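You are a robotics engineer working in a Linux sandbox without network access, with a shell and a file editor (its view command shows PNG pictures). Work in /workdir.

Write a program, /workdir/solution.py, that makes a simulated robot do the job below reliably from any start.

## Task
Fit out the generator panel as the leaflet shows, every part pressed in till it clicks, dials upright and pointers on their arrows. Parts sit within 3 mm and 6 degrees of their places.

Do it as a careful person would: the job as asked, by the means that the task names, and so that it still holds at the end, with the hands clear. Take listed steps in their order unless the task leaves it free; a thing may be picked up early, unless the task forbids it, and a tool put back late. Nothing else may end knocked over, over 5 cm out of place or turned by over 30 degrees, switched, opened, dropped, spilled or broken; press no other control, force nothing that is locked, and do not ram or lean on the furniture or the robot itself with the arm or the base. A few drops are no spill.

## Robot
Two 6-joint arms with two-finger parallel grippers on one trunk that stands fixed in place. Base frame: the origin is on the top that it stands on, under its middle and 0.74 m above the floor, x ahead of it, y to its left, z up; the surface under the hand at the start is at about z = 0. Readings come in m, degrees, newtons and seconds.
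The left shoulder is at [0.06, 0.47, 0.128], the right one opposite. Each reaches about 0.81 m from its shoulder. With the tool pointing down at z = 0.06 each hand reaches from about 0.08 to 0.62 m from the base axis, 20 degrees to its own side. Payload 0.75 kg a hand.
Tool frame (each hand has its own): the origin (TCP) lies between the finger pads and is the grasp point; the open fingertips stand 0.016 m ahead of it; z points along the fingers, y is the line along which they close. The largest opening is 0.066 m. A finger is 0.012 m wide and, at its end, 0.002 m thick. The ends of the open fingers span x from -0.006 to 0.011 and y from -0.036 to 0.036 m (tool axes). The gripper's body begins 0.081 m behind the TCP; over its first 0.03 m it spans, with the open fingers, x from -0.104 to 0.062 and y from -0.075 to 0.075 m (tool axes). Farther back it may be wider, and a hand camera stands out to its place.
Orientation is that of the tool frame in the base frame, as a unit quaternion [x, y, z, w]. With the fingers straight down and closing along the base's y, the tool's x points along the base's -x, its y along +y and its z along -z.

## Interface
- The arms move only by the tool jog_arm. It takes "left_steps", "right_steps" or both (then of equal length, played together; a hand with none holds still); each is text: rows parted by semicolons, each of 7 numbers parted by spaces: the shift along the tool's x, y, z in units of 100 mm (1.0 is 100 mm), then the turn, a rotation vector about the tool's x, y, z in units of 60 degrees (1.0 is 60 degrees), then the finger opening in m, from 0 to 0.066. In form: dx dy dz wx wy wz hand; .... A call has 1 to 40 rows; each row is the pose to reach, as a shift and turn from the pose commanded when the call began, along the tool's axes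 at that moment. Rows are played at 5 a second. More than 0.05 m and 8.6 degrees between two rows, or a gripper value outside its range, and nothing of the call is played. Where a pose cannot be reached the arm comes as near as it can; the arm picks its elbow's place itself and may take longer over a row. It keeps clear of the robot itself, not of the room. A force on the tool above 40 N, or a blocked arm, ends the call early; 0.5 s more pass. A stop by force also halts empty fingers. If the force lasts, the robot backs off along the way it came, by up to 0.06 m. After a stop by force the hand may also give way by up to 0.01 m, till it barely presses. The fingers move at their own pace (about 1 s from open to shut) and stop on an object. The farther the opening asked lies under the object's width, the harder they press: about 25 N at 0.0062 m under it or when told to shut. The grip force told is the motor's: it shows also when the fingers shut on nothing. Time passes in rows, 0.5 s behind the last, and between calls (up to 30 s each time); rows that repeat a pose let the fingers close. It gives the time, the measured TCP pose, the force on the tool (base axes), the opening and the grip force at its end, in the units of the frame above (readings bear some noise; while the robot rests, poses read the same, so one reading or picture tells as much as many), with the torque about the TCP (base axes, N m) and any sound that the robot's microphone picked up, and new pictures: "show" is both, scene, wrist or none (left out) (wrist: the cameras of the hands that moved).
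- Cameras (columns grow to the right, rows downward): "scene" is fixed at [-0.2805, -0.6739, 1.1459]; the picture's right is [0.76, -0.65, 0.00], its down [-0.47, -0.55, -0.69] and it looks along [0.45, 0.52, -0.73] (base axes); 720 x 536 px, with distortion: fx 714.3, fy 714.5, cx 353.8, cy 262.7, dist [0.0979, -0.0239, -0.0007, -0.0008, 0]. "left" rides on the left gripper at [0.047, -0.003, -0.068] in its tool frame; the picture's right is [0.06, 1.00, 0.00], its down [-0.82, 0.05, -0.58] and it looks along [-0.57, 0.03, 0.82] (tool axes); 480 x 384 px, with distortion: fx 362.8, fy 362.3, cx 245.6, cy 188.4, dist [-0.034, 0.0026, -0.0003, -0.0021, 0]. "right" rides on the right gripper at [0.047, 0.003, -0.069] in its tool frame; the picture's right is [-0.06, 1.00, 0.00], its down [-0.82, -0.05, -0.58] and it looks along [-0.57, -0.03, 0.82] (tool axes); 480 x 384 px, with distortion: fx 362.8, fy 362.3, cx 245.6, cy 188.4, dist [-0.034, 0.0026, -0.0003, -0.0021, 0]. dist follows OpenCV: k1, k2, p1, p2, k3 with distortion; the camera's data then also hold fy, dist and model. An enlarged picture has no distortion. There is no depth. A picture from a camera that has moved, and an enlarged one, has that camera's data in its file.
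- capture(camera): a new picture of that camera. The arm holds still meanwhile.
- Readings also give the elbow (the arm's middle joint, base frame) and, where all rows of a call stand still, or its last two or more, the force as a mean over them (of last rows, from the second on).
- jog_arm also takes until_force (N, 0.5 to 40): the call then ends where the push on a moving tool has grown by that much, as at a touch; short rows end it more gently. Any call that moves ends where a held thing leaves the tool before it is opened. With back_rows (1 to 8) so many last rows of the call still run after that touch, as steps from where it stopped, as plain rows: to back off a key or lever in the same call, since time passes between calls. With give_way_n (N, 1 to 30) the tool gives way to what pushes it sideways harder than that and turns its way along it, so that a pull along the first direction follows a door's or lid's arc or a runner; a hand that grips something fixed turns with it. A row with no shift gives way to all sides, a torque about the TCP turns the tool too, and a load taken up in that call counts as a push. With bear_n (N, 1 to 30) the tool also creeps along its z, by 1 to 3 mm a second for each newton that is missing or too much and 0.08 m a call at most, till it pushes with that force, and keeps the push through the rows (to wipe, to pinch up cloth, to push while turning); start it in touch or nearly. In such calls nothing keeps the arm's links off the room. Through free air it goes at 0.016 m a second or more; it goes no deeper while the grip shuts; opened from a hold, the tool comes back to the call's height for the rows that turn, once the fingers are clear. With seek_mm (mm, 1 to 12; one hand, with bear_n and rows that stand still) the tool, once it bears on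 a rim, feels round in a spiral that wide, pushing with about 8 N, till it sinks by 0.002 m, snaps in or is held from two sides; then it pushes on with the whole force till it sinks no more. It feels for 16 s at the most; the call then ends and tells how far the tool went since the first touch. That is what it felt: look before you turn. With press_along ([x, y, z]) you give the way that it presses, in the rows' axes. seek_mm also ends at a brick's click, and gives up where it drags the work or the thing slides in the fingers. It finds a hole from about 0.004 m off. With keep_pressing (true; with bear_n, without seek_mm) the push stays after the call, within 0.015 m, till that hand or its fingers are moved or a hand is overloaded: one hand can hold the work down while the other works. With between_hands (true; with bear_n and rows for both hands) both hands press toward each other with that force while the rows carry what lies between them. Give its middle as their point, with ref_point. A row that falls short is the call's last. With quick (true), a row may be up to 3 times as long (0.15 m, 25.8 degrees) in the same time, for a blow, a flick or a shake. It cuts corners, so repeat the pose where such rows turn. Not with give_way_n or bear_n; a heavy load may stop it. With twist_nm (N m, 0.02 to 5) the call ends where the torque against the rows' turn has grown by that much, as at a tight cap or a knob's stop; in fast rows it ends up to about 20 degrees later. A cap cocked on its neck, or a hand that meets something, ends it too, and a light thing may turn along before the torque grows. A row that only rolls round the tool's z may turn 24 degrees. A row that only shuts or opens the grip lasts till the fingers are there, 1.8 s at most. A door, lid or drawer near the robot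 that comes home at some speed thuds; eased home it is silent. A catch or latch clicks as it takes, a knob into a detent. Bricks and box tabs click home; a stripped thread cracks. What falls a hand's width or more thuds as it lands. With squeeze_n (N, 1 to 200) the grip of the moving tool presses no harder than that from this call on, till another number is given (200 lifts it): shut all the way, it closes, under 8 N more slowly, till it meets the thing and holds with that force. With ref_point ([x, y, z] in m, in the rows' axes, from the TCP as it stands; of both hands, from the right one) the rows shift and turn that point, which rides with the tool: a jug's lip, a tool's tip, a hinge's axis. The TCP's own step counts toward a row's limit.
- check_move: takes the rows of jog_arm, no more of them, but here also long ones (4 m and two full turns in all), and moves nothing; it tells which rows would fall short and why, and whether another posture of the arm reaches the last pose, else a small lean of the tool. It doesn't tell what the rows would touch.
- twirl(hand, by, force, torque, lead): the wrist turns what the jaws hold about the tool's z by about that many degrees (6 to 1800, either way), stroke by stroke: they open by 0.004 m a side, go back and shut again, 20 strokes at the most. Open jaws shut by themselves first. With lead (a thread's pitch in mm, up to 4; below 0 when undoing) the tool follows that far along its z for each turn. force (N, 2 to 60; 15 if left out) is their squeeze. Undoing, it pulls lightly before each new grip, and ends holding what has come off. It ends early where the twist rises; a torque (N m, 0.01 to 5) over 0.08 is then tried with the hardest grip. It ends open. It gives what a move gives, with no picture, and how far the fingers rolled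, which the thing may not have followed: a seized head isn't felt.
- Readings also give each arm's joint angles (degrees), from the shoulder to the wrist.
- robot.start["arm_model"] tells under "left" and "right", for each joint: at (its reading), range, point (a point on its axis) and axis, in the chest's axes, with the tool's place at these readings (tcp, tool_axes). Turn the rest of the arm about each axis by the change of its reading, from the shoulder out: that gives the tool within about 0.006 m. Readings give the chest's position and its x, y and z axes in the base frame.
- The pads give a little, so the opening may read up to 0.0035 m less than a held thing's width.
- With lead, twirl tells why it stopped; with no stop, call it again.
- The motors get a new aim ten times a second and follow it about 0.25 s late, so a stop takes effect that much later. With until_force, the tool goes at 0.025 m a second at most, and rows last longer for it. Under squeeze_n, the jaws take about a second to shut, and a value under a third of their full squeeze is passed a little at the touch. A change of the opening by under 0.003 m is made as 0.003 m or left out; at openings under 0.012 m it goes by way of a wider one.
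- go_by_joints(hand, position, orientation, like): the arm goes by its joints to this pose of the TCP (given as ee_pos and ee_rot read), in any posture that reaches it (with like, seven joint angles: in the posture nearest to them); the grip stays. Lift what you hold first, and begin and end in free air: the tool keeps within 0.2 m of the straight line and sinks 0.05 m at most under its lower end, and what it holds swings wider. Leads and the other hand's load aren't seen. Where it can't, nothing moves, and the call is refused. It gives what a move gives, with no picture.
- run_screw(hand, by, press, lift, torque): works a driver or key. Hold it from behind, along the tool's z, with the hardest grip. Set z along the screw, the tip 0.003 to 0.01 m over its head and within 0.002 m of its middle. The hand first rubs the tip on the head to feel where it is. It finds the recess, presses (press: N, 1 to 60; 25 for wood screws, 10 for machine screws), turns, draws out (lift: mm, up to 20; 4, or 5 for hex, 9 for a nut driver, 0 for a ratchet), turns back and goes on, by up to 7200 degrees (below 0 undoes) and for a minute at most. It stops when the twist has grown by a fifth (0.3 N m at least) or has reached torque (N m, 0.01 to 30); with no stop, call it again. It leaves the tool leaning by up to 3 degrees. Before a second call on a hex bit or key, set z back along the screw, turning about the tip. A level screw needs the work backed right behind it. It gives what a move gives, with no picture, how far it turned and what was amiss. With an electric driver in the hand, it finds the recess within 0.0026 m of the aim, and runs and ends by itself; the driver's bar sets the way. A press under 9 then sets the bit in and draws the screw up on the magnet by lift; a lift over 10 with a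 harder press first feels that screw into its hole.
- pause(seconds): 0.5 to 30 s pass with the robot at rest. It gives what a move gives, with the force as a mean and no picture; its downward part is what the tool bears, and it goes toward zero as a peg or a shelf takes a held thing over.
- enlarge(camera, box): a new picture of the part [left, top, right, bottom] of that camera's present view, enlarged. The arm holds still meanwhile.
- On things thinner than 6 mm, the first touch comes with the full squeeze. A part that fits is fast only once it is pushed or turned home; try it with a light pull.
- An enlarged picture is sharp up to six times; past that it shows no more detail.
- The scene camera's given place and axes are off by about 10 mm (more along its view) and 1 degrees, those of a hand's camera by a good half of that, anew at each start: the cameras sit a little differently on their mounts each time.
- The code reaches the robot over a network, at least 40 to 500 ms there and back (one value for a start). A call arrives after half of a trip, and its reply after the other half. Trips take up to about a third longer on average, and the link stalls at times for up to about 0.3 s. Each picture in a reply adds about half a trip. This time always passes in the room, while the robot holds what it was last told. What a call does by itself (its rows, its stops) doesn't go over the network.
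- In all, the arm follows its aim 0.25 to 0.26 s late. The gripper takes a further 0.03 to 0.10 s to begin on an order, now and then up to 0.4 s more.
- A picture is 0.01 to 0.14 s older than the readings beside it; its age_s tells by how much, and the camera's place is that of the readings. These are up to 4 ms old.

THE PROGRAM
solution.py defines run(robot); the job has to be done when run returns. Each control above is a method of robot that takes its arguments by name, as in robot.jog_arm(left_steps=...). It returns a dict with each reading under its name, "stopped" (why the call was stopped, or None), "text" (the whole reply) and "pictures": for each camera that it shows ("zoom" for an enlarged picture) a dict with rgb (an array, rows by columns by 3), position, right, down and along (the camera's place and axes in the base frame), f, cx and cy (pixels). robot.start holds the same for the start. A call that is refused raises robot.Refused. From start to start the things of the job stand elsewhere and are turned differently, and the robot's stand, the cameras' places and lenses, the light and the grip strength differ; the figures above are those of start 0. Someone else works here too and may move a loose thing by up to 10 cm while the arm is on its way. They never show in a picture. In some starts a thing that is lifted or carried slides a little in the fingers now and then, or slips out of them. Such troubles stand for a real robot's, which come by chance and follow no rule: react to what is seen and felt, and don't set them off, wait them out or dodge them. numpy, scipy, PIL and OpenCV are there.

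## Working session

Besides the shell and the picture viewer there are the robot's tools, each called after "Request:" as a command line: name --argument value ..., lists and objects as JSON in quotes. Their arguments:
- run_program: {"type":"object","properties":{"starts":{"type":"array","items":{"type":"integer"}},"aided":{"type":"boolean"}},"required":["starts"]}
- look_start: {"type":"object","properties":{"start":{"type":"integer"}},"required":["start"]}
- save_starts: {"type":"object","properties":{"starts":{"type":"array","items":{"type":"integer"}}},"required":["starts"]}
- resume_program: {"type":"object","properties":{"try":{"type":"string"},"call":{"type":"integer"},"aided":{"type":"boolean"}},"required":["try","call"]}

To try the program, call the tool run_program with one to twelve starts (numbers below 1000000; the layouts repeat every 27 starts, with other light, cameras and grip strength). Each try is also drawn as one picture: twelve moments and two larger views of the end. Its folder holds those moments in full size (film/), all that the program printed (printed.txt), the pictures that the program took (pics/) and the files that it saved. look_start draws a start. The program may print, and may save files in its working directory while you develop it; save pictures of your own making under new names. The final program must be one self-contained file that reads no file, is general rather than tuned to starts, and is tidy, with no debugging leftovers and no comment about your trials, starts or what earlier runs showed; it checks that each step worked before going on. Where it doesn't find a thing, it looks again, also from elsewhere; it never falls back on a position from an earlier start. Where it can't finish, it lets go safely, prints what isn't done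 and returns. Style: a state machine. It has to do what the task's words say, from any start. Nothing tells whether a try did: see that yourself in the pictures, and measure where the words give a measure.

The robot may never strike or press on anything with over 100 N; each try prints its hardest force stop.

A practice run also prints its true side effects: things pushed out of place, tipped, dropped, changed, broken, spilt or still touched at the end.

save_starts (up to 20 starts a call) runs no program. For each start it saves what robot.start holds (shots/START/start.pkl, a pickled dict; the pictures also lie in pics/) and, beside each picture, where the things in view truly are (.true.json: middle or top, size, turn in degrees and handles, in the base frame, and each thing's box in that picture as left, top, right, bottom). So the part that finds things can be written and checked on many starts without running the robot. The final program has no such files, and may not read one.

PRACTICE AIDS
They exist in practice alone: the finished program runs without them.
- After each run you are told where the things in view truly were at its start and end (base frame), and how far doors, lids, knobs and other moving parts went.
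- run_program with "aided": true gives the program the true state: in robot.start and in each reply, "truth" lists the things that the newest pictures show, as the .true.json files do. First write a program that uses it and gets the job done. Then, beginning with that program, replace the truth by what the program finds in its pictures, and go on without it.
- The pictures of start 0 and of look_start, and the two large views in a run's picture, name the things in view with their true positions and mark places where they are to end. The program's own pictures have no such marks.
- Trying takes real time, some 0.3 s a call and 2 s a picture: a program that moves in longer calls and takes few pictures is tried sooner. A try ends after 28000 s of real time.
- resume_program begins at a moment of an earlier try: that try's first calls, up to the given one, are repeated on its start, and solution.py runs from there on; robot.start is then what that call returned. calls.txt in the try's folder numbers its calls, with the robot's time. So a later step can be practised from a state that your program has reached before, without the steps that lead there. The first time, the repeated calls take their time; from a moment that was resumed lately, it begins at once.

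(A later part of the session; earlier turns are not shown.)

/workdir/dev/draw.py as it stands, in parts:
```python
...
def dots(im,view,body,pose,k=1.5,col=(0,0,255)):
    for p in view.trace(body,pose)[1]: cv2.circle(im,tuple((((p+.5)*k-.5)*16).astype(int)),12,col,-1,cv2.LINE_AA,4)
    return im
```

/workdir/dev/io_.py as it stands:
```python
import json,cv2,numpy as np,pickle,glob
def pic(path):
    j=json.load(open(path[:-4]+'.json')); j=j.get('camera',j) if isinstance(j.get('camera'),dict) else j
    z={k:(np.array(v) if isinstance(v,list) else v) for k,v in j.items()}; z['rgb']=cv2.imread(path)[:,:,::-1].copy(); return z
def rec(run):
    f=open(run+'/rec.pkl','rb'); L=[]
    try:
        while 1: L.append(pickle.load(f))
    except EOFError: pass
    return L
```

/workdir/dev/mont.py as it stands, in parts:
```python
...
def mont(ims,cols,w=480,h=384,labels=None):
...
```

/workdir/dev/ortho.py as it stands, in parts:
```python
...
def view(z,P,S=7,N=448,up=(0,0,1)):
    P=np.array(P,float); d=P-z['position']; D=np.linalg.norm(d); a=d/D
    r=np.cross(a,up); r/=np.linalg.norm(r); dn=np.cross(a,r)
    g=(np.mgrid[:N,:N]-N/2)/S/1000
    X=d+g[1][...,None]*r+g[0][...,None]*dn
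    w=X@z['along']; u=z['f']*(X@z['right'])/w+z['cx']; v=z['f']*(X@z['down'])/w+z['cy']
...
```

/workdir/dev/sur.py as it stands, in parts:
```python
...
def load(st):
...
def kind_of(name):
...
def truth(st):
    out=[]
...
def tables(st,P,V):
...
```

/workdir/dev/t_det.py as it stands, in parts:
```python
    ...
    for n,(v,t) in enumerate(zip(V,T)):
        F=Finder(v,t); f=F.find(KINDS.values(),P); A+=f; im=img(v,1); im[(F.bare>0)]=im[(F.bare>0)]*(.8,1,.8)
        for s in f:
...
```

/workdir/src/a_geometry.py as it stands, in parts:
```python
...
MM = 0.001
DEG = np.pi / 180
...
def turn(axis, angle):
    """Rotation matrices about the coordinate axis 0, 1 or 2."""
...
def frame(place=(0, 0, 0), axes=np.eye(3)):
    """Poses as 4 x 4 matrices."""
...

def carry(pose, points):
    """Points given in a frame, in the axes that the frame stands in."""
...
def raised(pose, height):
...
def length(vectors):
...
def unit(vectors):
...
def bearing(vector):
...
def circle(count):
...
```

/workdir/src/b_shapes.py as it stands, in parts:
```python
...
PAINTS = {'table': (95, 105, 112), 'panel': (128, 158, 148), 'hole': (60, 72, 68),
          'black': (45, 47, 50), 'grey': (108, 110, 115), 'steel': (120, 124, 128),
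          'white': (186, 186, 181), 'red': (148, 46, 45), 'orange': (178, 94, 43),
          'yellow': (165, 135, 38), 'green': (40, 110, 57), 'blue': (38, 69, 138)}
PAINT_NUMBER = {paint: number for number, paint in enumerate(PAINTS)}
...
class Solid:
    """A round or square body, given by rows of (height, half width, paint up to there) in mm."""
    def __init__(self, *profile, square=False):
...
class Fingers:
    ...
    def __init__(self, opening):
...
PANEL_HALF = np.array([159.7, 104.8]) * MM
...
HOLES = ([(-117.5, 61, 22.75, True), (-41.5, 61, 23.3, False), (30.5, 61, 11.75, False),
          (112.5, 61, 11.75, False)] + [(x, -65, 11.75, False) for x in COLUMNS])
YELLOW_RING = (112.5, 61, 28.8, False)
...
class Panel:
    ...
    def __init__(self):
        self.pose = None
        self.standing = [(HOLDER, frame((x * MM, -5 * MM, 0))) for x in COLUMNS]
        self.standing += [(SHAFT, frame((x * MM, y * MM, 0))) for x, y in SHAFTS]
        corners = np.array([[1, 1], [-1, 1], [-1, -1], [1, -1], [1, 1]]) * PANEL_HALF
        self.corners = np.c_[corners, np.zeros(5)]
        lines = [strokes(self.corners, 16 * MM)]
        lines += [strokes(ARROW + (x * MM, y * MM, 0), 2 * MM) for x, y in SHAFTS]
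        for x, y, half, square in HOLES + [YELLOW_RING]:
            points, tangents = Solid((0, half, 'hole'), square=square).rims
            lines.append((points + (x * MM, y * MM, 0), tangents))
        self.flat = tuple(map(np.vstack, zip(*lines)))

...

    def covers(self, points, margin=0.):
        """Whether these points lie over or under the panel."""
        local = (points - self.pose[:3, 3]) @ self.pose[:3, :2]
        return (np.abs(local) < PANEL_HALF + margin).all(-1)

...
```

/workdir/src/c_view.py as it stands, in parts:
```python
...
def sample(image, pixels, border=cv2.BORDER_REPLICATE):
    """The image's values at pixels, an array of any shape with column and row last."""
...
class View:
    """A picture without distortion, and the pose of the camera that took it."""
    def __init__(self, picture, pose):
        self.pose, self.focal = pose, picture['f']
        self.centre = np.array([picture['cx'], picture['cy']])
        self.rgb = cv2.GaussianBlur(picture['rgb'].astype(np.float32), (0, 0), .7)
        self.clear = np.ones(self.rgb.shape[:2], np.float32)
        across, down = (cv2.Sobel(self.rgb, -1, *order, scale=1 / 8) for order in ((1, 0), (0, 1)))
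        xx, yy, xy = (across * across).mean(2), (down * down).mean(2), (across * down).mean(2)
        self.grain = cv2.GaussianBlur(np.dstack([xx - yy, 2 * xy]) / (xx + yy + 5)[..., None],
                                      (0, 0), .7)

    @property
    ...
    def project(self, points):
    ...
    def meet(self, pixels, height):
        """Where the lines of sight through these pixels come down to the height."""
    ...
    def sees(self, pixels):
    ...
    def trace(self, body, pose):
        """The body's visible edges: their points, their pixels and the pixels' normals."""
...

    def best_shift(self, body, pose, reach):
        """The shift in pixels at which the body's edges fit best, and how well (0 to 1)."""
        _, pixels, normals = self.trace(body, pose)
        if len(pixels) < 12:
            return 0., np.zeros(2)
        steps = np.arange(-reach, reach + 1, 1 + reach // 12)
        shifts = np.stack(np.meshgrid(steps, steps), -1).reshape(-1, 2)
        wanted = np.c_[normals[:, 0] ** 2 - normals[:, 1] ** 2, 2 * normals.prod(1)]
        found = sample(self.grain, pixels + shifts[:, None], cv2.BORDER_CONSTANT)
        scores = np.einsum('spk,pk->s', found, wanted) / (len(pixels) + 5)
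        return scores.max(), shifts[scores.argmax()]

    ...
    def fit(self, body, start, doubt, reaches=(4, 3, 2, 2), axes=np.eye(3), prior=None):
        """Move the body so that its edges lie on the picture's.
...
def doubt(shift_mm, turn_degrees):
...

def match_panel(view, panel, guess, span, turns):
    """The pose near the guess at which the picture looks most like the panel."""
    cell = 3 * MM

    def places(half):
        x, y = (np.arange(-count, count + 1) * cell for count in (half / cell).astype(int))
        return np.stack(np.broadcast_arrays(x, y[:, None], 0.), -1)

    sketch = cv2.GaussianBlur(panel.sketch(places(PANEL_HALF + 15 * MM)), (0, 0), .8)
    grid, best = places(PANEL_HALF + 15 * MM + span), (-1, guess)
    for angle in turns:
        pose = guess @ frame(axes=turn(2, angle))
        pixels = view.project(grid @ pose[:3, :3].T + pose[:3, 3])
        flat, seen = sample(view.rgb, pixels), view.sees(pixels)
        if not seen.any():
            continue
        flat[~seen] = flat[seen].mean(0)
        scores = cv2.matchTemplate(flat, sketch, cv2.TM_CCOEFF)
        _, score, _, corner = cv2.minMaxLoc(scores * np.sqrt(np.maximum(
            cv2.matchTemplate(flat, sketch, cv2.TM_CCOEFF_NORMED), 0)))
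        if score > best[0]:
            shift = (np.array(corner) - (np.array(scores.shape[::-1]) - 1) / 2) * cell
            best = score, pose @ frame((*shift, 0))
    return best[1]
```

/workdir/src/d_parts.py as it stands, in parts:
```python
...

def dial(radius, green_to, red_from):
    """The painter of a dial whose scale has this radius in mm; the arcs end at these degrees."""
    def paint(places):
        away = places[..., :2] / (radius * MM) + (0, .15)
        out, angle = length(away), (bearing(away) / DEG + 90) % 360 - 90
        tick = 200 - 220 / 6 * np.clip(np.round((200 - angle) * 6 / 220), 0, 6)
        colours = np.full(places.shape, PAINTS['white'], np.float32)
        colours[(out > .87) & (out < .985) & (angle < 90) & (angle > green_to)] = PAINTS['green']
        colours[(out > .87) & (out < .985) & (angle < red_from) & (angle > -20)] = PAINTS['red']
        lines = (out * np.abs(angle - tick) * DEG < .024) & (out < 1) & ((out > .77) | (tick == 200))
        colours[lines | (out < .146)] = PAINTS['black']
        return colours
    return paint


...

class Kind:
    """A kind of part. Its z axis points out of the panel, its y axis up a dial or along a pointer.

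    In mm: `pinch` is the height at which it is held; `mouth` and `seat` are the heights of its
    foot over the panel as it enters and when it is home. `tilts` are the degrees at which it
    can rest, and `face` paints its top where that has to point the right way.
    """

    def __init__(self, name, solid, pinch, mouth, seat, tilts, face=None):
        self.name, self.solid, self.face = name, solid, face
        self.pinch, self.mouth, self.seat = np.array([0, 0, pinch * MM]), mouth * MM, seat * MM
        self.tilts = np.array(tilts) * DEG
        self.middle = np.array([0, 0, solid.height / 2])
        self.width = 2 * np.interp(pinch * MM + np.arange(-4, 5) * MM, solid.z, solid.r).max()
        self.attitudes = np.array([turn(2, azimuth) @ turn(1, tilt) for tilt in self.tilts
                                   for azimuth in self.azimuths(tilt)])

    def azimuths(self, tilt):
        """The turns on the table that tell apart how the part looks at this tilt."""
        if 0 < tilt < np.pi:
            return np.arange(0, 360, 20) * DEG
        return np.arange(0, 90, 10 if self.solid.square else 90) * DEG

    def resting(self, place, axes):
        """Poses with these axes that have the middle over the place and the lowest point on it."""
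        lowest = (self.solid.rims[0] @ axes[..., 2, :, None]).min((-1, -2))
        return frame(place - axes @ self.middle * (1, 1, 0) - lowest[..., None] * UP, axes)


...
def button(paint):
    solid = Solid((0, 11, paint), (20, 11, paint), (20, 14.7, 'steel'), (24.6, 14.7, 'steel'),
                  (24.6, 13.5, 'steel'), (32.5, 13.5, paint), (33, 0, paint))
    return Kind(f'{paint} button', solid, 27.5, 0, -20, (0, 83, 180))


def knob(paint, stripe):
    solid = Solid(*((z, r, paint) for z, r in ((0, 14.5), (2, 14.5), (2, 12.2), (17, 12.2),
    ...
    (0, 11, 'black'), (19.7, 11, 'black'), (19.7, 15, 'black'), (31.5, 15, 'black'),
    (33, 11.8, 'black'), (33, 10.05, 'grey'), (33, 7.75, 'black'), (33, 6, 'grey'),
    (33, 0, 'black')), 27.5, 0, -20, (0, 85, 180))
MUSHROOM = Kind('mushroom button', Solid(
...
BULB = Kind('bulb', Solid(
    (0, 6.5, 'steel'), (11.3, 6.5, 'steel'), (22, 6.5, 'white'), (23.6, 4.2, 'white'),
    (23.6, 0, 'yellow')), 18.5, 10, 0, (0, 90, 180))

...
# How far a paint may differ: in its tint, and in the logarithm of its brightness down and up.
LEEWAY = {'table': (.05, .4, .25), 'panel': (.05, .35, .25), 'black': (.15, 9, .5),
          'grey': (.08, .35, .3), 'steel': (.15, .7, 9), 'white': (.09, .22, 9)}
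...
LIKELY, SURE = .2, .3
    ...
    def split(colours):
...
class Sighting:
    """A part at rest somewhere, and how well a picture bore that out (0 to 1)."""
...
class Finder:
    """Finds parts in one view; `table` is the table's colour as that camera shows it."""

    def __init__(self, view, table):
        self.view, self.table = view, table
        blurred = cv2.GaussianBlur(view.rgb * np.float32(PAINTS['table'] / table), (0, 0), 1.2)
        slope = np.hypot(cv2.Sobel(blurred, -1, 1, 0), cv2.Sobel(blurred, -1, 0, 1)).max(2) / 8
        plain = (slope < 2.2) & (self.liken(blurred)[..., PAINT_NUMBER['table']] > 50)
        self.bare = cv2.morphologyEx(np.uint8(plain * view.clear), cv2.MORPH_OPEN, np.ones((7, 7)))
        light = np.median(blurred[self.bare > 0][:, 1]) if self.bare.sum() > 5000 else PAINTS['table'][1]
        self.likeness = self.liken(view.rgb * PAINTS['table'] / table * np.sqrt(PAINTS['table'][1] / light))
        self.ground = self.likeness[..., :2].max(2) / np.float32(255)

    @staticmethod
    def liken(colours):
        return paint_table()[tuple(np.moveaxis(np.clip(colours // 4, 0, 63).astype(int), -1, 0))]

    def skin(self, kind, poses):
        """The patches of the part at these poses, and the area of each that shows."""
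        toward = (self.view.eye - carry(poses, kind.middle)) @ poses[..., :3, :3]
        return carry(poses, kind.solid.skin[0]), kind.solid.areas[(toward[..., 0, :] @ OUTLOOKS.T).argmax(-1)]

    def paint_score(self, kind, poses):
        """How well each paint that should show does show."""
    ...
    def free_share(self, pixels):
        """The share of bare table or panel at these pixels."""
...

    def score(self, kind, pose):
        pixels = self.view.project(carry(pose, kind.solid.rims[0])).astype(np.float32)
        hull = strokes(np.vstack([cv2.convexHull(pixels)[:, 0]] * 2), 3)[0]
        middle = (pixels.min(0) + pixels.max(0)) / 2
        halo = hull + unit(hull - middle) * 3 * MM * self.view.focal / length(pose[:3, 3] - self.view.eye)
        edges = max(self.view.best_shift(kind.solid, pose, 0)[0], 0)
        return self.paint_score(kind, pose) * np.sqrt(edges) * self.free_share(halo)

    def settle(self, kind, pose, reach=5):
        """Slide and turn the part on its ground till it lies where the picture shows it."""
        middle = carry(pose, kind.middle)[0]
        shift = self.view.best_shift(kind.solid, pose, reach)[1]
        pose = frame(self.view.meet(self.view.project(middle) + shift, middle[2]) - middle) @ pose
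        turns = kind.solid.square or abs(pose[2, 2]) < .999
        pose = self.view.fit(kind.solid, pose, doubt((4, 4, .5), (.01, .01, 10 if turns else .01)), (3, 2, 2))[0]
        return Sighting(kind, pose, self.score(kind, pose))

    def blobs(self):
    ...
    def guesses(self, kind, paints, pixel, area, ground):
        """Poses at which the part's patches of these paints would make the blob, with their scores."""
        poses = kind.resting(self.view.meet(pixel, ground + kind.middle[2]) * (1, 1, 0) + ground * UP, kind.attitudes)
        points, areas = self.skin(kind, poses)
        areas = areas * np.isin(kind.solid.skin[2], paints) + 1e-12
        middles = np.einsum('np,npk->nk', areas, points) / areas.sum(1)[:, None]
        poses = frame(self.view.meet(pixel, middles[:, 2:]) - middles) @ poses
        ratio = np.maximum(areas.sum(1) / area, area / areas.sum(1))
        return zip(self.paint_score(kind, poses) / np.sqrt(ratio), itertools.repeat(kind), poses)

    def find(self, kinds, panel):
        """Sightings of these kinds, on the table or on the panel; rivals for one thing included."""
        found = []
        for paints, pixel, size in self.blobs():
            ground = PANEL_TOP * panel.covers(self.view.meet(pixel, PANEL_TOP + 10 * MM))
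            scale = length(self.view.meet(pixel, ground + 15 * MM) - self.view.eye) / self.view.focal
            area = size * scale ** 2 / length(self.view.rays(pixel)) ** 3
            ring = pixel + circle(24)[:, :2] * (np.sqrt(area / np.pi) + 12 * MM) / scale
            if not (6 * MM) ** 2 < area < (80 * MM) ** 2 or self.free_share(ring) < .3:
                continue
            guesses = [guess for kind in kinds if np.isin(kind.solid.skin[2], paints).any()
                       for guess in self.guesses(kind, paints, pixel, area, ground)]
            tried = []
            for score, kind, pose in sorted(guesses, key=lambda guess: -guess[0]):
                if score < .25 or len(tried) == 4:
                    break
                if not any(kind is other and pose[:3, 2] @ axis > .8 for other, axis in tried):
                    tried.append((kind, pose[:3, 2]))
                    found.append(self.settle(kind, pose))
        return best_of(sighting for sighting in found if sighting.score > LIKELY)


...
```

View /workdir/v/det10.jpg

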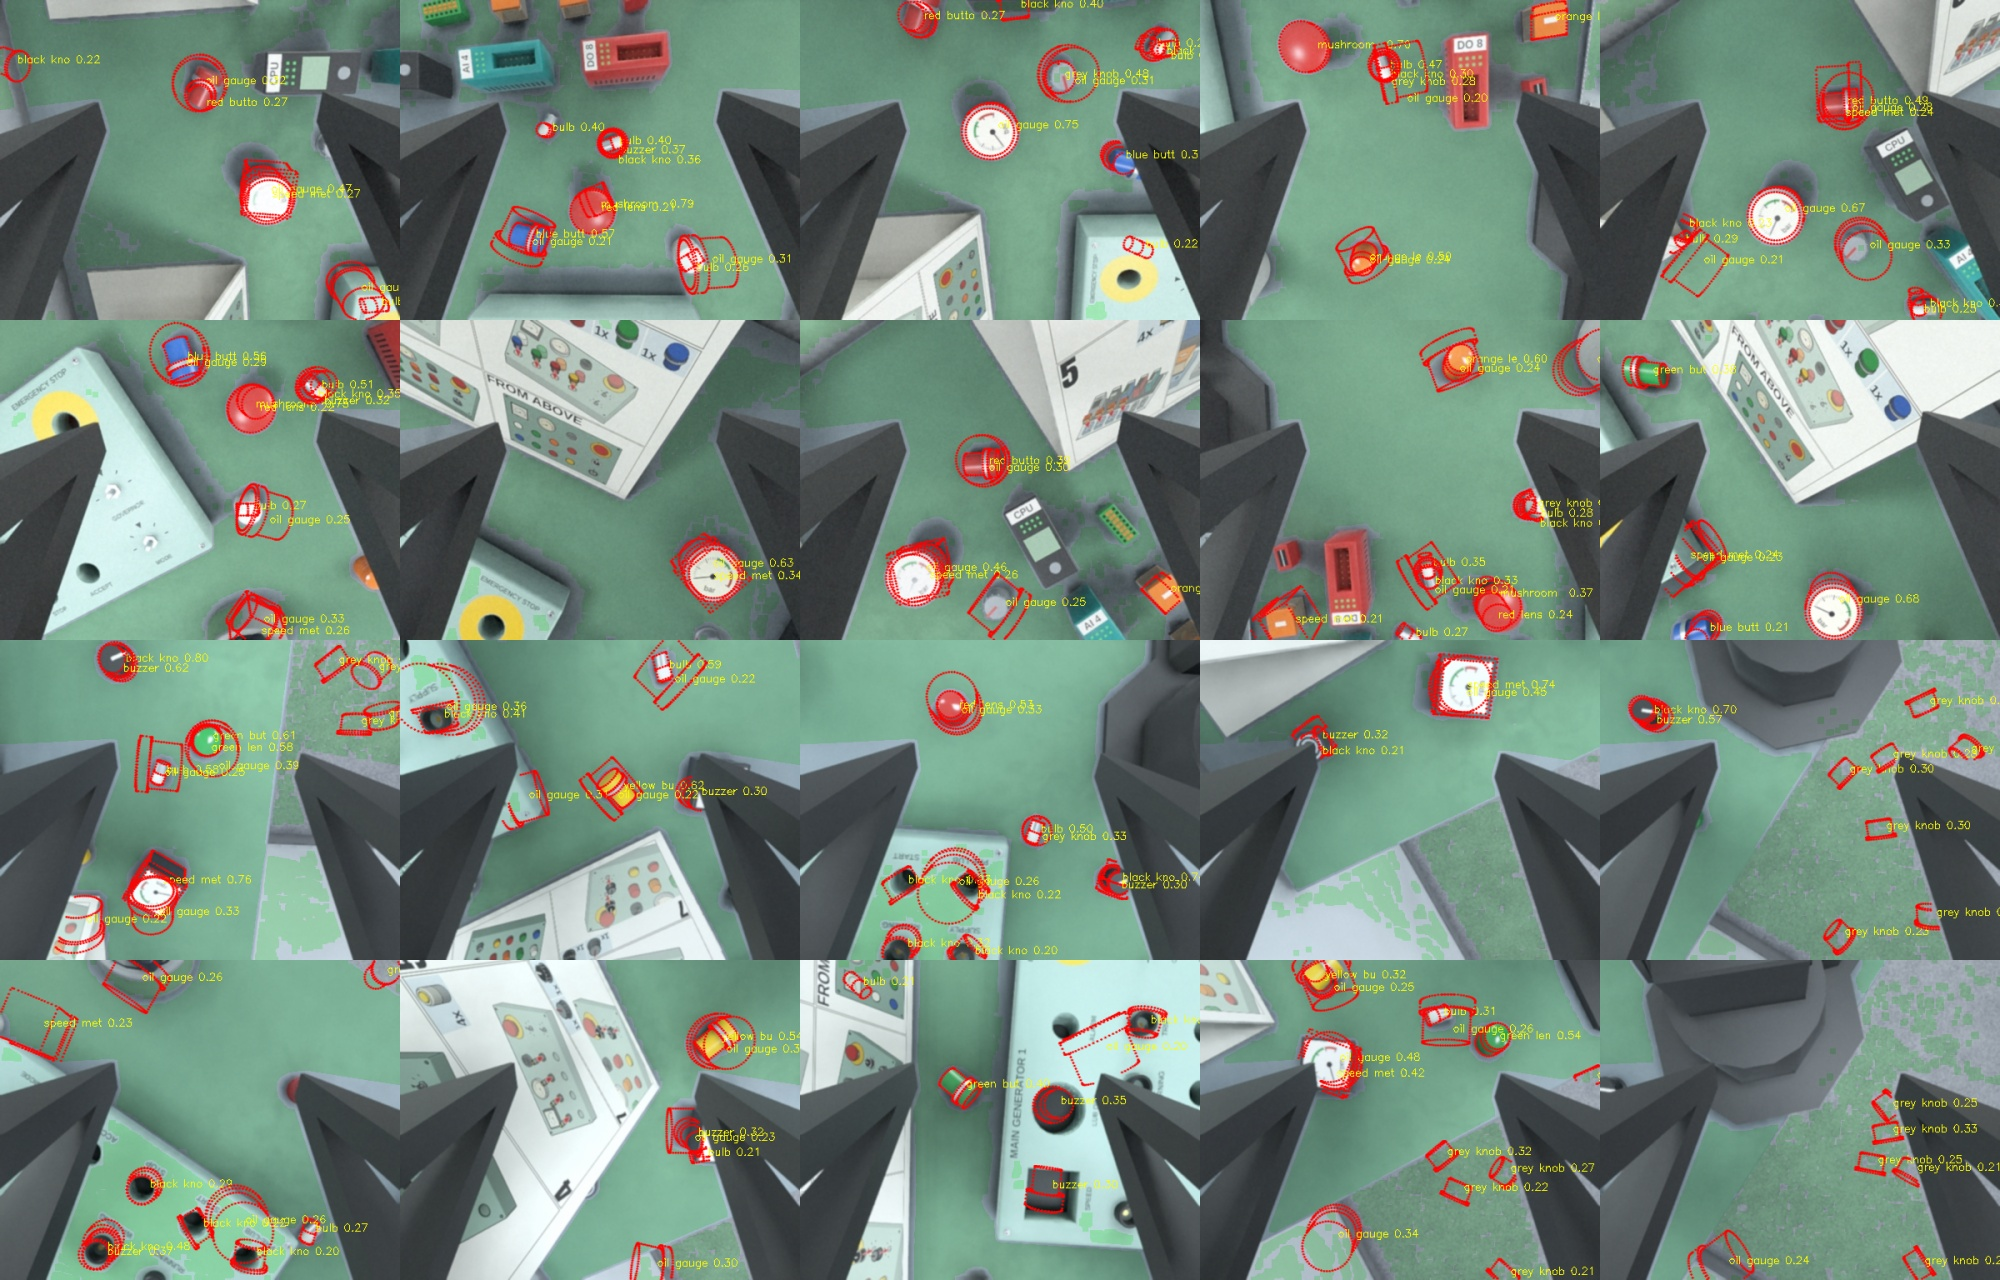

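```bash
cd /workdir && python3 - <<'E'
s=open('src/c_view.py').read()
s=s.replace('''        wanted = np.c_[normals[:, 0] ** 2 - normals[:, 1] ** 2, 2 * normals.prod(1)]
        found = sample(self.grain, pixels + shifts[:, None], cv2.BORDER_CONSTANT)
        scores = np.einsum('spk,pk->s', found, wanted) / (len(pixels) + 5)
''','''        scores = self.agreement(pixels + shifts[:, None], normals).sum(1) / (len(pixels) + 5)
''')
s=s.replace('''    def best_shift(self''','''    def agreement(self, pixels, normals):
        """How plainly the picture has an edge with these normals at these pixels (-1 to 1)."""
        wanted = np.c_[normals[:, 0] ** 2 - normals[:, 1] ** 2, 2 * normals.prod(1)]
        return (sample(self.grain, pixels, cv2.BORDER_CONSTANT) * wanted).sum(-1)

    def best_shift(self''')
open('src/c_view.py','w').write(s)
s=open('src/b_shapes.py').read()
s=s.replace('''        for x, y, half, square in HOLES + [YELLOW_RING]:
            points, tangents = Solid((0, half, 'hole'), square=square).rims
            lines.append((points + (x * MM, y * MM, 0), tangents))
''','''        self.rims = []
        for x, y, half, square in HOLES + [YELLOW_RING]:
            points, tangents = Solid((0, half, 'hole'), square=square).rims
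            self.rims.append(points + (x * MM, y * MM, 0))
            lines.append((self.rims[-1], tangents))
''')
s=s.replace('''    def covers(self''','''    def bodies(self):
        """The points round each thing that stands on the panel, in the base frame."""
        return [carry(self.pose @ pose, solid.rims[0][solid.rims[0][:, 2] >= -pose[2, 3] - MM])
                for solid, pose in self.standing]

    def covers(self''')
open('src/b_shapes.py','w').write(s)
s=open('src/d_parts.py').read()
i=s.index("    def __init__(self, view, table):"); j=s.index("    @staticmethod")
s=s[:i]+'''    def __init__(self, view, table, panel):
        self.view, self.panel = view, panel
        colours = view.rgb * np.float32(PAINTS['table'] / table)
        blurred = cv2.GaussianBlur(colours, (0, 0), 1.2)
        slope = np.hypot(cv2.Sobel(blurred, -1, 1, 0), cv2.Sobel(blurred, -1, 0, 1)).max(2) / 8
        ground = self.liken(blurred)[..., [PAINT_NUMBER['table'], PAINT_NUMBER['panel']]]
        on_panel = view.hull(carry(panel.pose, panel.corners))
        plain = (slope < 2.2) & (np.where(on_panel, ground[..., 1], ground[..., 0]) > 40)
        self.bare = cv2.morphologyEx(np.uint8(plain * view.clear), cv2.MORPH_OPEN, np.ones((7, 7)))
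        self.ground = ground.max(2) / np.float32(255)
        self.likeness = self.liken(colours)
        self.likeness[self.bare > 0] //= 3
        for points in [carry(panel.pose, rim) for rim in panel.rims] + panel.bodies():
            self.likeness[view.hull(points) > 0] //= 2

'''+s[j:]
i=s.index("    def score(self"); j=s.index("    def settle")
s=s[:i]+'''    def score(self, kind, pose):
        """The product of how well the paints, the edges and the surroundings bear the part out."""
        _, pixels, normals = self.view.trace(kind.solid, pose)
        hull = cv2.convexHull(self.view.project(carry(pose, kind.solid.rims[0])).astype(np.float32))[:, 0]
        outer = np.array([cv2.pointPolygonTest(hull, pixel, True) < 1 for pixel in pixels.tolist()])
        if outer.sum() < 8:
            return 0.
        edges = np.average(self.view.agreement(pixels, normals), weights=1 + 2 * outer)
        halo = pixels[outer] + unit(pixels[outer] - hull.mean(0)) * (
            3 * MM * self.view.focal / length(pose[:3, 3] - self.view.eye))
        usual = 1 if abs(pose[2, 2] - np.cos(kind.tilts[0])) < .1 or pose[2, 2] > .99 else .8
        return np.sqrt(self.paint_score(kind, pose)) * edges * (.2 + .8 * self.free_share(halo)) * usual

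'''+s[j:]
s=s.replace("def find(self, kinds, panel):","def find(self, kinds):").replace("PANEL_TOP * panel.covers","PANEL_TOP * self.panel.covers")
s=s.replace("-20, (0, 83, 180))\n\n\ndef knob","-20, (83, 0, 180))\n\n\ndef knob").replace("18.5, 10, 0, (0, 90, 180))","18.5, 10, 0, (90, 0, 180))")
s=s.replace("can rest, and `face`","can rest, the usual one first, and `face`")
s=s.replace("'panel': (.05, .35, .25)","'panel': (.06, .35, .25)")
open('src/d_parts.py','w').write(s)
E
sed -i 's/F=Finder(v,t); f=F.find(KINDS.values(),P)/F=Finder(v,t,P); f=F.find(KINDS.values())/' dev/t_det.py; python3 dev/t_det.py 3 10 22
```

```text
start 3 0.51 s a view [ 92. 102. 109.] [ 82.  93. 100.]
  speed meter     0.63   0 1.7mm 55 63 | rival oil gauge 0.27
  oil gauge       0.63   0 3.8mm 61 63 | rival white lens 0.32
  buzzer          0.32 180 3.2mm 0 32 | rival white lens 0.45
  mushroom button 0.74   0 1.1mm 0 74 0 
  bulb            0.37  90 3.0mm 37 0 | rival grey knob 0.26
  bulb            0.44 180 6.9mm 44 39 31 | rival grey knob 0.33
  bulb            0.44  90 2.3mm 44 30 | rival grey knob 0.27
  bulb            0.41  90 4.3mm 41 36 
  white lens      0.83   0 4.1mm 74 60 83 | rival bulb 0.21
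  green lens      0.68   0 2.0mm 55 68 
  orange lens     0.61 170 3.1mm 55 61 58 | rival black knob 0.34
  red lens        0.70   0 2.1mm 70 | rival black knob 0.10
  blue button     0.49  83 2.0mm 49 36 
  green button    0.57  83 1.3mm 39 57 11 | rival green lens 0.31
  red button      MISSED 28 | rival oil gauge 0.15
  other: [('black knob', 0.65, 0, [349, 357, 9]), ('grey knob', 0.53, 0, [507, -198, 8]), ('buzzer', 0.42, 179, [345, 358, 16]), ('black knob', 0.35, 0, [315, 73, 60]), ('yellow button', 0.35, 82, [113, 331, 14]), ('red button', 0.32, 0, [46, -140, 16]), ('buzzer', 0.29, 0, [504, -203, 16]), ('bulb', 0.28, 90, [505, -304, 6]), ('bulb', 0.25, 90, [533, -310, 6]), ('black knob', 0.24, 96, [379, 558, 13]), ('grey knob', 0.23, 179, [369, 461, 9]), ('black knob', 0.22, 97, [318, 233, 65])]
start 10 0.55 s a view [135. 151. 161.] [119. 141. 151.]
  speed meter     0.69   0 5.2mm 69 66 54 | rival oil gauge 0.40
  oil gauge       0.69   0 4.6mm 46 69 60 46 47 57 | rival speed meter 0.30
  buzzer          0.42 180 3.4mm 0 38 | rival black knob 0.55
  mushroom button 0.85   0 3.4mm 85 75 85 38 
  bulb            0.49  90 5.0mm 49 48 24 | rival grey knob 0.43
  bulb            0.34 180 7.2mm 34 15 15 | rival black knob 0.30
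  bulb            0.47  90 3.1mm 47 32 | rival grey knob 0.36
  bulb            0.36 180 6.1mm 33 36 36 36 | rival black knob 0.38
  white lens      MISSED 0 0 | rival grey knob 0.41
  green lens      0.69   0 5.0mm 69 62 | rival green button 0.70
  orange lens     0.64   0 3.8mm 53 64 
  red lens        0.65   0 2.6mm 65 | rival red button 0.61
  blue button     0.51  83 4.3mm 49 51 
  green button    0.42  83 3.8mm 42 36 | rival green lens 0.22
  yellow button   0.63  83 5.0mm 63 45 34 | rival black knob 0.26
  other: [('black knob', 0.77, 0, [198, 387, 8]), ('buzzer', 0.48, 179, [199, 389, 16]), ('grey knob', 0.46, 0, [374, -202, 8]), ('red button', 0.4, 82, [500, -267, 14]), ('black knob', 0.39, 0, [250, 127, 60]), ('black knob', 0.35, 0, [374, -202, 8]), ('buzzer', 0.31, 0, [379, -202, 16]), ('black knob', 0.3, 0, [252, 71, 60]), ('buzzer', 0.3, 0, [295, 432, 16]), ('grey knob', 0.29, 97, [192, 555, 13]), ('bulb', 0.28, 90, [521, 37, 6]), ('bulb', 0.27, 90, [433, 449, 6])]
start 22 0.50 s a view [123. 137. 144.] [ 95. 112. 121.]
  speed meter     0.75   0 2.4mm 75 69 | rival oil gauge 0.30
  oil gauge       0.69   0 4.1mm 69 | rival speed meter 0.24
  buzzer          0.23 180 5.3mm 16 | rival grey knob 0.68
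  mushroom button 0.73   0 3.9mm 73 66 64 
  bulb            0.41  90 2.3mm 41 39 | rival grey knob 0.37
  bulb            0.39  90 2.2mm 33 39 | rival grey knob 0.30
  bulb            0.49  90 1.7mm 27 22 49 45 24 | rival grey knob 0.37
  bulb            0.39  90 4.9mm 27 39 | rival grey knob 0.35
  white lens      0.79   0 4.1mm 77 74 79 0 | rival grey knob 0.33
  green lens      0.61   0 1.8mm 34 42 61 | rival green button 0.56
  orange lens     0.62   0 3.9mm 62 51 
  red lens        0.74   0 2.3mm 67 74 74 61 
  blue button     0.40  83 3.6mm 25 40 
  green button    0.37  83 2.4mm 37 | rival green lens 0.20
  red button      MISSED 23 0 | rival buzzer 0.14
  other: [('black knob', 0.64, 179, [275, 413, 8]), ('grey knob', 0.56, 0, [347, -226, 8]), ('yellow button', 0.52, 83, [406, 439, 13]), ('buzzer', 0.45, 179, [276, 414, 16]), ('red button', 0.38, 0, [70, -60, 16]), ('red button', 0.34, 0, [237, -344, 16]), ('buzzer', 0.32, 0, [354, -227, 16]), ('bulb', 0.3, 89, [276, 33, 58]), ('buzzer', 0.3, 179, [279, 107, 68]), ('black knob', 0.27, 179, [351, -235, 8]), ('bulb', 0.26, 89, [571, 59, 6]), ('orange lens', 0.23, 89, [359, -351, 14])]
```

```bash
cd /workdir && cat > dev/t_crop.py <<'E'
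from sur import *
import d_parts; d_parts.LIKELY=.05
ims=[];lab=[]
for a in sys.argv[1:]:
    st,name=a.split(':'); st=int(st); P,V=load(st); T=tables(st,P,V)
    for k,c,yaw,tilt in truth(st):
        if name not in k.name: continue
        for v,t in zip(V,T):
            if not v.sees(v.project(c+circle(8)*k.solid.radius)).all(): continue
            F=Finder(v,t,P); f=[s for s in F.find([k]) if length(s.middle-c)<.025]
            g=max((F.settle(k,k.resting(c*(1,1,0),A),8) for A in k.attitudes if abs(A[2,2]-np.cos(tilt))<.1),key=lambda s:s.score)
            im=img(v,4,1); dots(im,v,k.solid,g.pose,4,(0,255,255))
            if f: dots(im,v,k.solid,f[0].pose,4)
            px=v.project(c); ims.append(cv2.getRectSubPix(im,(240,240),tuple(px*4+1.5))); lab.append('%d %.2f forced %.2f p%.2f'%(st,f[0].score if f else 0,g.score,F.paint_score(k,g.pose)))
cv2.imwrite('v/m.jpg',mont(ims[:32],8,230,230,lab))
E
python3 dev/t_crop.py 3:buzzer 22:buzzer 10:buzzer "3:red b" "22:red b" 10:white 10:bulb 3:bulb
```

```text
(no output)
```

View /workdir/v/m.jpg

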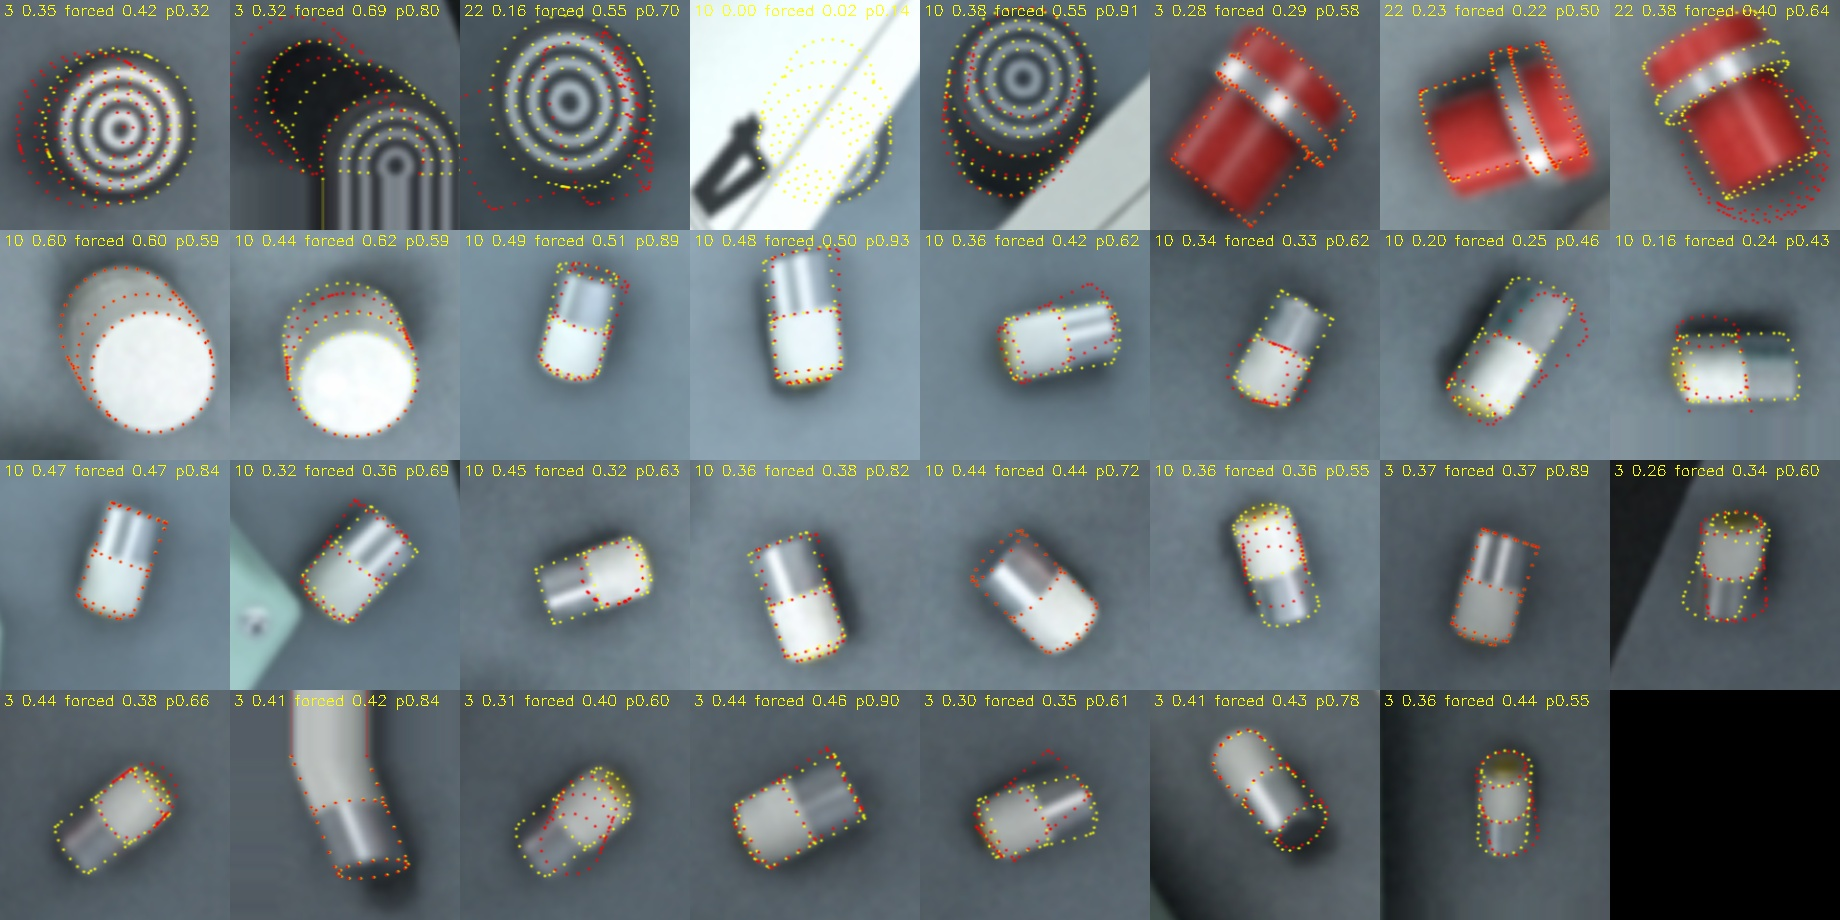

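```bash
cd /workdir && python3 - <<'E'
s=open('src/c_view.py').read()
s=s.replace('''        self.grain = cv2.GaussianBlur(np.dstack([xx - yy, 2 * xy]) / (xx + yy + 5)[..., None],
                                      (0, 0), .7)
''','''        scale = .7 * (xx + yy + cv2.GaussianBlur(xx + yy, (0, 0), 2.5)) + 5
        self.grain = cv2.GaussianBlur(np.dstack([xx - yy, 2 * xy]) / scale[..., None], (0, 0), .7)
''')
i=s.index("def match_panel")
s=s[:i]+'''def lattice(half, cell):
    """A level grid of places that reaches so far along x and y."""
    x, y = (np.arange(-count, count + 1) * cell for count in np.round(half / cell).astype(int))
    return np.stack(np.broadcast_arrays(x, y[:, None], 0.), -1)


def match(view, sketch, cell, guess, span, turns):
    """The pose near the guess at which the picture looks most like the sketch, and how much."""
    grid = lattice((np.array(sketch.shape[1::-1]) // 2 + np.ceil(span / cell)) * cell, cell)
    best = 0, guess, 0.
    for angle in turns:
        pose = guess @ frame(axes=turn(2, angle))
        pixels = view.project(grid @ pose[:3, :3].T + pose[:3, 3])
        flat, seen = sample(view.rgb, pixels), view.sees(pixels)
        if not seen.any():
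            continue
        flat[~seen] = flat[seen].mean(0)
        likeness = np.maximum(cv2.matchTemplate(flat, sketch, cv2.TM_CCOEFF_NORMED), 0)
        _, score, _, corner = cv2.minMaxLoc(cv2.matchTemplate(flat, sketch, cv2.TM_CCOEFF)
                                            * np.sqrt(likeness))
        if score > best[0]:
            shift = (np.array(corner) - (np.array(likeness.shape[::-1]) - 1) / 2) * cell
            best = score, pose @ frame((*shift, 0)), likeness[corner[::-1]]
    return best[1:]


def match_panel(view, panel, guess, span, turns):
    sketch = cv2.GaussianBlur(panel.sketch(lattice(PANEL_HALF + 15 * MM, 3 * MM)), (0, 0), .8)
    return match(view, sketch, 3 * MM, guess, span, turns)[0]
'''
open('src/c_view.py','w').write(s)

s=open('src/d_parts.py').read()
i=s.index("def dial("); j=s.index("class Kind")
s=s[:i]+'''class Face:
    """The marks on a part's top that tell which way it points, drawn so far from its middle."""

    def __init__(self, paint, half):
        self.cell = half * MM / 36
        fine = paint(lattice(np.full(2, 36 * self.cell), self.cell / 3) / MM)
        self.sketch = cv2.GaussianBlur(fine.astype(np.float32), (0, 0), 2.5)[::3, ::3].copy()

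    def read(self, view, top, span, steps):
        """The angle by which the marks are turned from this pose, and how plainly they show."""
        pose = top
        for reach, step in steps:
            pose, likeness = match(view, self.sketch, self.cell, pose, span,
                                   np.arange(-reach, reach + step / 2, step) * DEG)
        return bearing(pose[:3, 0] @ top[:3, :3]), likeness


def dial(radius, green_to, red_from):
    """A dial whose scale has this radius in mm; its green and red arcs part at these degrees."""
    def paint(places):
        away = places[..., :2] / radius + (0, .15)
        out, angle = length(away), (bearing(away) / DEG + 90) % 360 - 90
        tick = 200 - 220 / 6 * np.clip(np.round((200 - angle) * 6 / 220), 0, 6)
        colours = np.full(places.shape, PAINTS['white'])
        colours[(out > .87) & (out < .985) & (angle < 90) & (angle > green_to)] = PAINTS['green']
        colours[(out > .87) & (out < .985) & (angle < red_from) & (angle > -20)] = PAINTS['red']
        lines = (out * np.abs(angle - tick) * DEG < .024) & (out < 1) & ((out > .77) | (tick == 200))
        colours[lines | (out < .146)] = PAINTS['black']
        return colours
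    return Face(paint, 16)


def pointer(body, stripe):
    def paint(places):
        marked = (np.abs(places[..., :1]) < 1.2) & (places[..., 1:2] > 0)
        return np.where(marked, PAINTS[stripe], PAINTS[body])
    return Face(paint, 8.5)


'''+s[j:]
s=s.replace("`face` paints its top where that has to point the right way.","`face` is given where it has to point the right way.")
s=s.replace('''    def resting(self''','''    def oriented(self, view, pose, steps=((180, 12), (8, 2))):
        """The pose turned as the part's face shows it, and how plainly that shows."""
        angle, likeness = self.face.read(view, pose @ frame(2 * self.middle), 1.2 * MM, steps)
        if self.solid.square:
            angle = np.round(angle / (np.pi / 2)) * np.pi / 2
        return pose @ frame(axes=turn(2, angle)), likeness

    def resting(self''')
s=s.replace('''(33, 11.8, 'black'), (33, 10.05, 'grey'), (33, 7.75, 'black'), (33, 6, 'grey'),
    (33, 0, 'black')), 27.5''','''*((33, r, 'steel') for r in (11.8, 10.05, 7.75, 6, 3.8, 0))), 27.5''')
s=s.replace('''        return Sighting(kind, pose, self.score(kind, pose))
''','''        score = self.score(kind, pose)
        if kind.face and pose[2, 2] > .99 and score > LIKELY:
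            pose, likeness = kind.oriented(self.view, pose)
            score *= min(1, .3 + likeness)
        return Sighting(kind, pose, score)
''')
s=s.replace("or pose[2, 2] > .99 else .8","or pose[2, 2] > .99 else .65")
s=s.replace("len(tried) == 4","len(tried) == 5")
s=s.replace('''        return zip(self.paint_score(kind, poses) / np.sqrt(ratio), itertools.repeat(kind), poses)''','''        scores = self.paint_score(kind, poses) / np.sqrt(ratio) * np.sqrt(kind.odds(poses))
        return zip(scores, itertools.repeat(kind), poses)''')
s=s.replace('''        usual = 1 if abs(pose[2, 2] - np.cos(kind.tilts[0])) < .1 or pose[2, 2] > .99 else .65
''','').replace("self.free_share(halo)) * usual","self.free_share(halo)) * kind.odds(pose)")
s=s.replace('''    def oriented(self''','''    def odds(self, poses):
        """A discount on poses in which the part is neither upright nor at its usual tilt."""
        rise = poses[..., 2, 2]
        return np.where((rise > .99) | (np.abs(rise - np.cos(self.tilts[0])) < .1), 1, .65)

    def oriented(self''')
open('src/d_parts.py','w').write(s)
E
cat > dev/t_a.py <<'E'
from sur import *
D=pickle.load(open('runs/014_start0/data.pkl','rb')); ims=[]
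for e in D['close']:
    z=[x for x in e if isinstance(x,dict) and 'rgb' in x][0]; t=[x for x in e if isinstance(x,dict) and 'rgb' not in x][0]; k=kind_of(t['name'])
    if k is not BULB or z['f']<600: continue
    v=View(z,raised(e[1],.002)@D['mount'][e[0]]); c=np.array(t['centre'])
    sc,sh,P=max(((*v.best_shift(k.solid,Q,36),Q) for Q in k.resting(c*(1,1,0),k.attitudes[:18])),key=lambda e:e[0]); P=frame(v.meet(v.project(c)+sh,c[2])-c)@P
    P,I,sh=v.fit(k.solid,P,doubt((5,5,.5),(3,3,10)),(10,7,5,3,2)); im=dots(img(v,3),v,k.solid,P,3); ims.append(cv2.getRectSubPix(im,(450,450),tuple(v.project(carry(P,k.middle)[0])*3))); print(sh,P[:3,2])
cv2.imwrite('v/m.jpg',mont(ims,4,400,400))
E
python3 dev/t_a.py; python3 dev/t_det.py 3 10 22
```

```text
0.56 [ 0.48  0.88 -0.06]
0.44642857142857145 [ 0.24  0.97 -0.07]
0.64 [ 0.54 -0.84  0.01]
0.66 [ 0.94  0.33 -0.07]
start 3 0.89 s a view [ 92. 102. 109.] [ 82.  93. 100.]
  speed meter     0.42   0 1.7mm 33 42 | rival oil gauge 0.14
  oil gauge       0.52   0 3.8mm 48 52 | rival speed meter 0.21
  buzzer          0.45   0 1.3mm 41 45 | rival white lens 0.23
  mushroom button 0.69   0 1.1mm 55 69 58 
  bulb            0.31  90 3.0mm 31 0 | rival buzzer 0.17
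  bulb            0.34  90 0.6mm 33 34 27 | rival buzzer 0.16
  bulb            0.40  90 2.2mm 40 25 | rival black knob 0.19
  bulb            0.34  90 4.8mm 34 28 
  white lens      0.75   0 4.1mm 65 56 75 | rival buzzer 0.37
  green lens      0.56   0 2.0mm 48 56 | rival green button 0.22
  orange lens     0.51   0 1.9mm 48 45 51 
  red lens        0.62   0 2.1mm 62 | rival black knob 0.10
  blue button     0.41  83 2.0mm 41 30 
  green button    0.48  83 1.4mm 34 48 11 | rival green lens 0.21
  red button      MISSED 24 
  other: [('black knob', 0.57, 0, [349, 356, 9]), ('grey knob', 0.49, 0, [506, -197, 8]), ('buzzer', 0.32, 0, [506, -197, 16]), ('yellow button', 0.32, 82, [113, 331, 14]), ('buzzer', 0.26, 0, [359, 353, 16]), ('red button', 0.25, 0, [46, -140, 16]), ('bulb', 0.25, 89, [520, -290, 6]), ('bulb', 0.25, 90, [505, -304, 6]), ('buzzer', 0.23, 0, [472, -119, 16]), ('red lens', 0.22, 0, [248, -351, 14]), ('black knob', 0.21, 179, [471, -119, 8]), ('bulb', 0.2, 90, [533, -310, 6])]
start 10 1.19 s a view [135. 151. 161.] [119. 141. 151.]
  speed meter     0.46   0 5.2mm 46 42 34 | rival oil gauge 0.23
  oil gauge       0.58   0 4.6mm 24 58 49 39 38 47 | rival speed meter 0.20
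  buzzer          0.43   0 4.8mm 0 21 | rival black knob 0.19
  mushroom button 0.79   0 3.9mm 79 67 79 65 
  bulb            0.41  90 5.0mm 41 41 27 | rival black knob 0.17
  bulb            0.25  90 5.0mm 25 11 11 | rival black knob 0.17
  bulb            0.41  90 3.1mm 41 26 | rival buzzer 0.17
  bulb            0.36  90 4.0mm 26 30 36 26 | rival buzzer 0.17
  white lens      0.56   0 4.5mm 0 56 | rival black knob 0.25
  green lens      0.54   0 5.0mm 54 51 | rival green button 0.53
  orange lens     0.57   0 3.9mm 48 57 
  red lens        0.54   0 2.6mm 54 | rival red button 0.47
  blue button     0.43  83 4.8mm 43 42 
  green button    0.35  83 3.8mm 35 27 | rival green lens 0.11
  yellow button   0.53  83 5.0mm 53 39 28 | rival black knob 0.15
  other: [('black knob', 0.67, 0, [198, 387, 8]), ('grey knob', 0.4, 0, [373, -203, 8]), ('red button', 0.35, 82, [500, -267, 14]), ('buzzer', 0.32, 0, [197, 390, 16]), ('buzzer', 0.26, 0, [377, -202, 16]), ('buzzer', 0.25, 0, [148, -106, 16]), ('buzzer', 0.24, 0, [295, 429, 16]), ('bulb', 0.24, 89, [550, 712, 6]), ('bulb', 0.23, 90, [521, 37, 6]), ('grey knob', 0.22, 97, [192, 555, 13])]
start 22 1.09 s a view [123. 137. 144.] [ 95. 112. 121.]
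  speed meter     0.49   0 1.2mm 48 49 | rival oil gauge 0.15
  oil gauge       0.54   0 4.1mm 54 | rival speed meter 0.21
  buzzer          0.36   0 1.4mm 36 | rival black knob 0.21
  mushroom button 0.64   0 3.9mm 64 59 57 
  bulb            0.37  90 2.3mm 37 30 | rival black knob 0.14
  bulb            0.32  90 4.9mm 32 31 | rival black knob 0.19
  bulb            0.41  90 1.7mm 22 20 41 36 35 | rival buzzer 0.25
  bulb            0.32  90 4.3mm 32 31 | rival buzzer 0.20
  white lens      0.72   0 4.1mm 69 66 72 59 | rival buzzer 0.40
  green lens      0.47   0 1.8mm 42 45 47 | rival green button 0.42
  orange lens     0.55   0 3.9mm 55 44 
  red lens        0.63   0 2.3mm 59 63 62 52 | rival red button 0.53
  blue button     0.33  83 3.6mm 21 33 
  green button    0.30  83 2.4mm 30 | rival green lens 0.13
  red button      MISSED 19 0 | rival red lens 0.21
  other: [('black knob', 0.58, 0, [277, 411, 8]), ('grey knob', 0.49, 0, [347, -226, 8]), ('yellow button', 0.44, 83, [406, 439, 13]), ('buzzer', 0.32, 0, [282, 408, 16]), ('buzzer', 0.28, 0, [354, -227, 16]), ('buzzer', 0.28, 0, [280, 108, 68]), ('red button', 0.26, 0, [70, -60, 16]), ('red lens', 0.25, 0, [242, -348, 14]), ('bulb', 0.23, 90, [503, -261, 6]), ('red button', 0.22, 0, [239, -346, 16]), ('black knob', 0.21, 0, [281, 163, 60])]
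```

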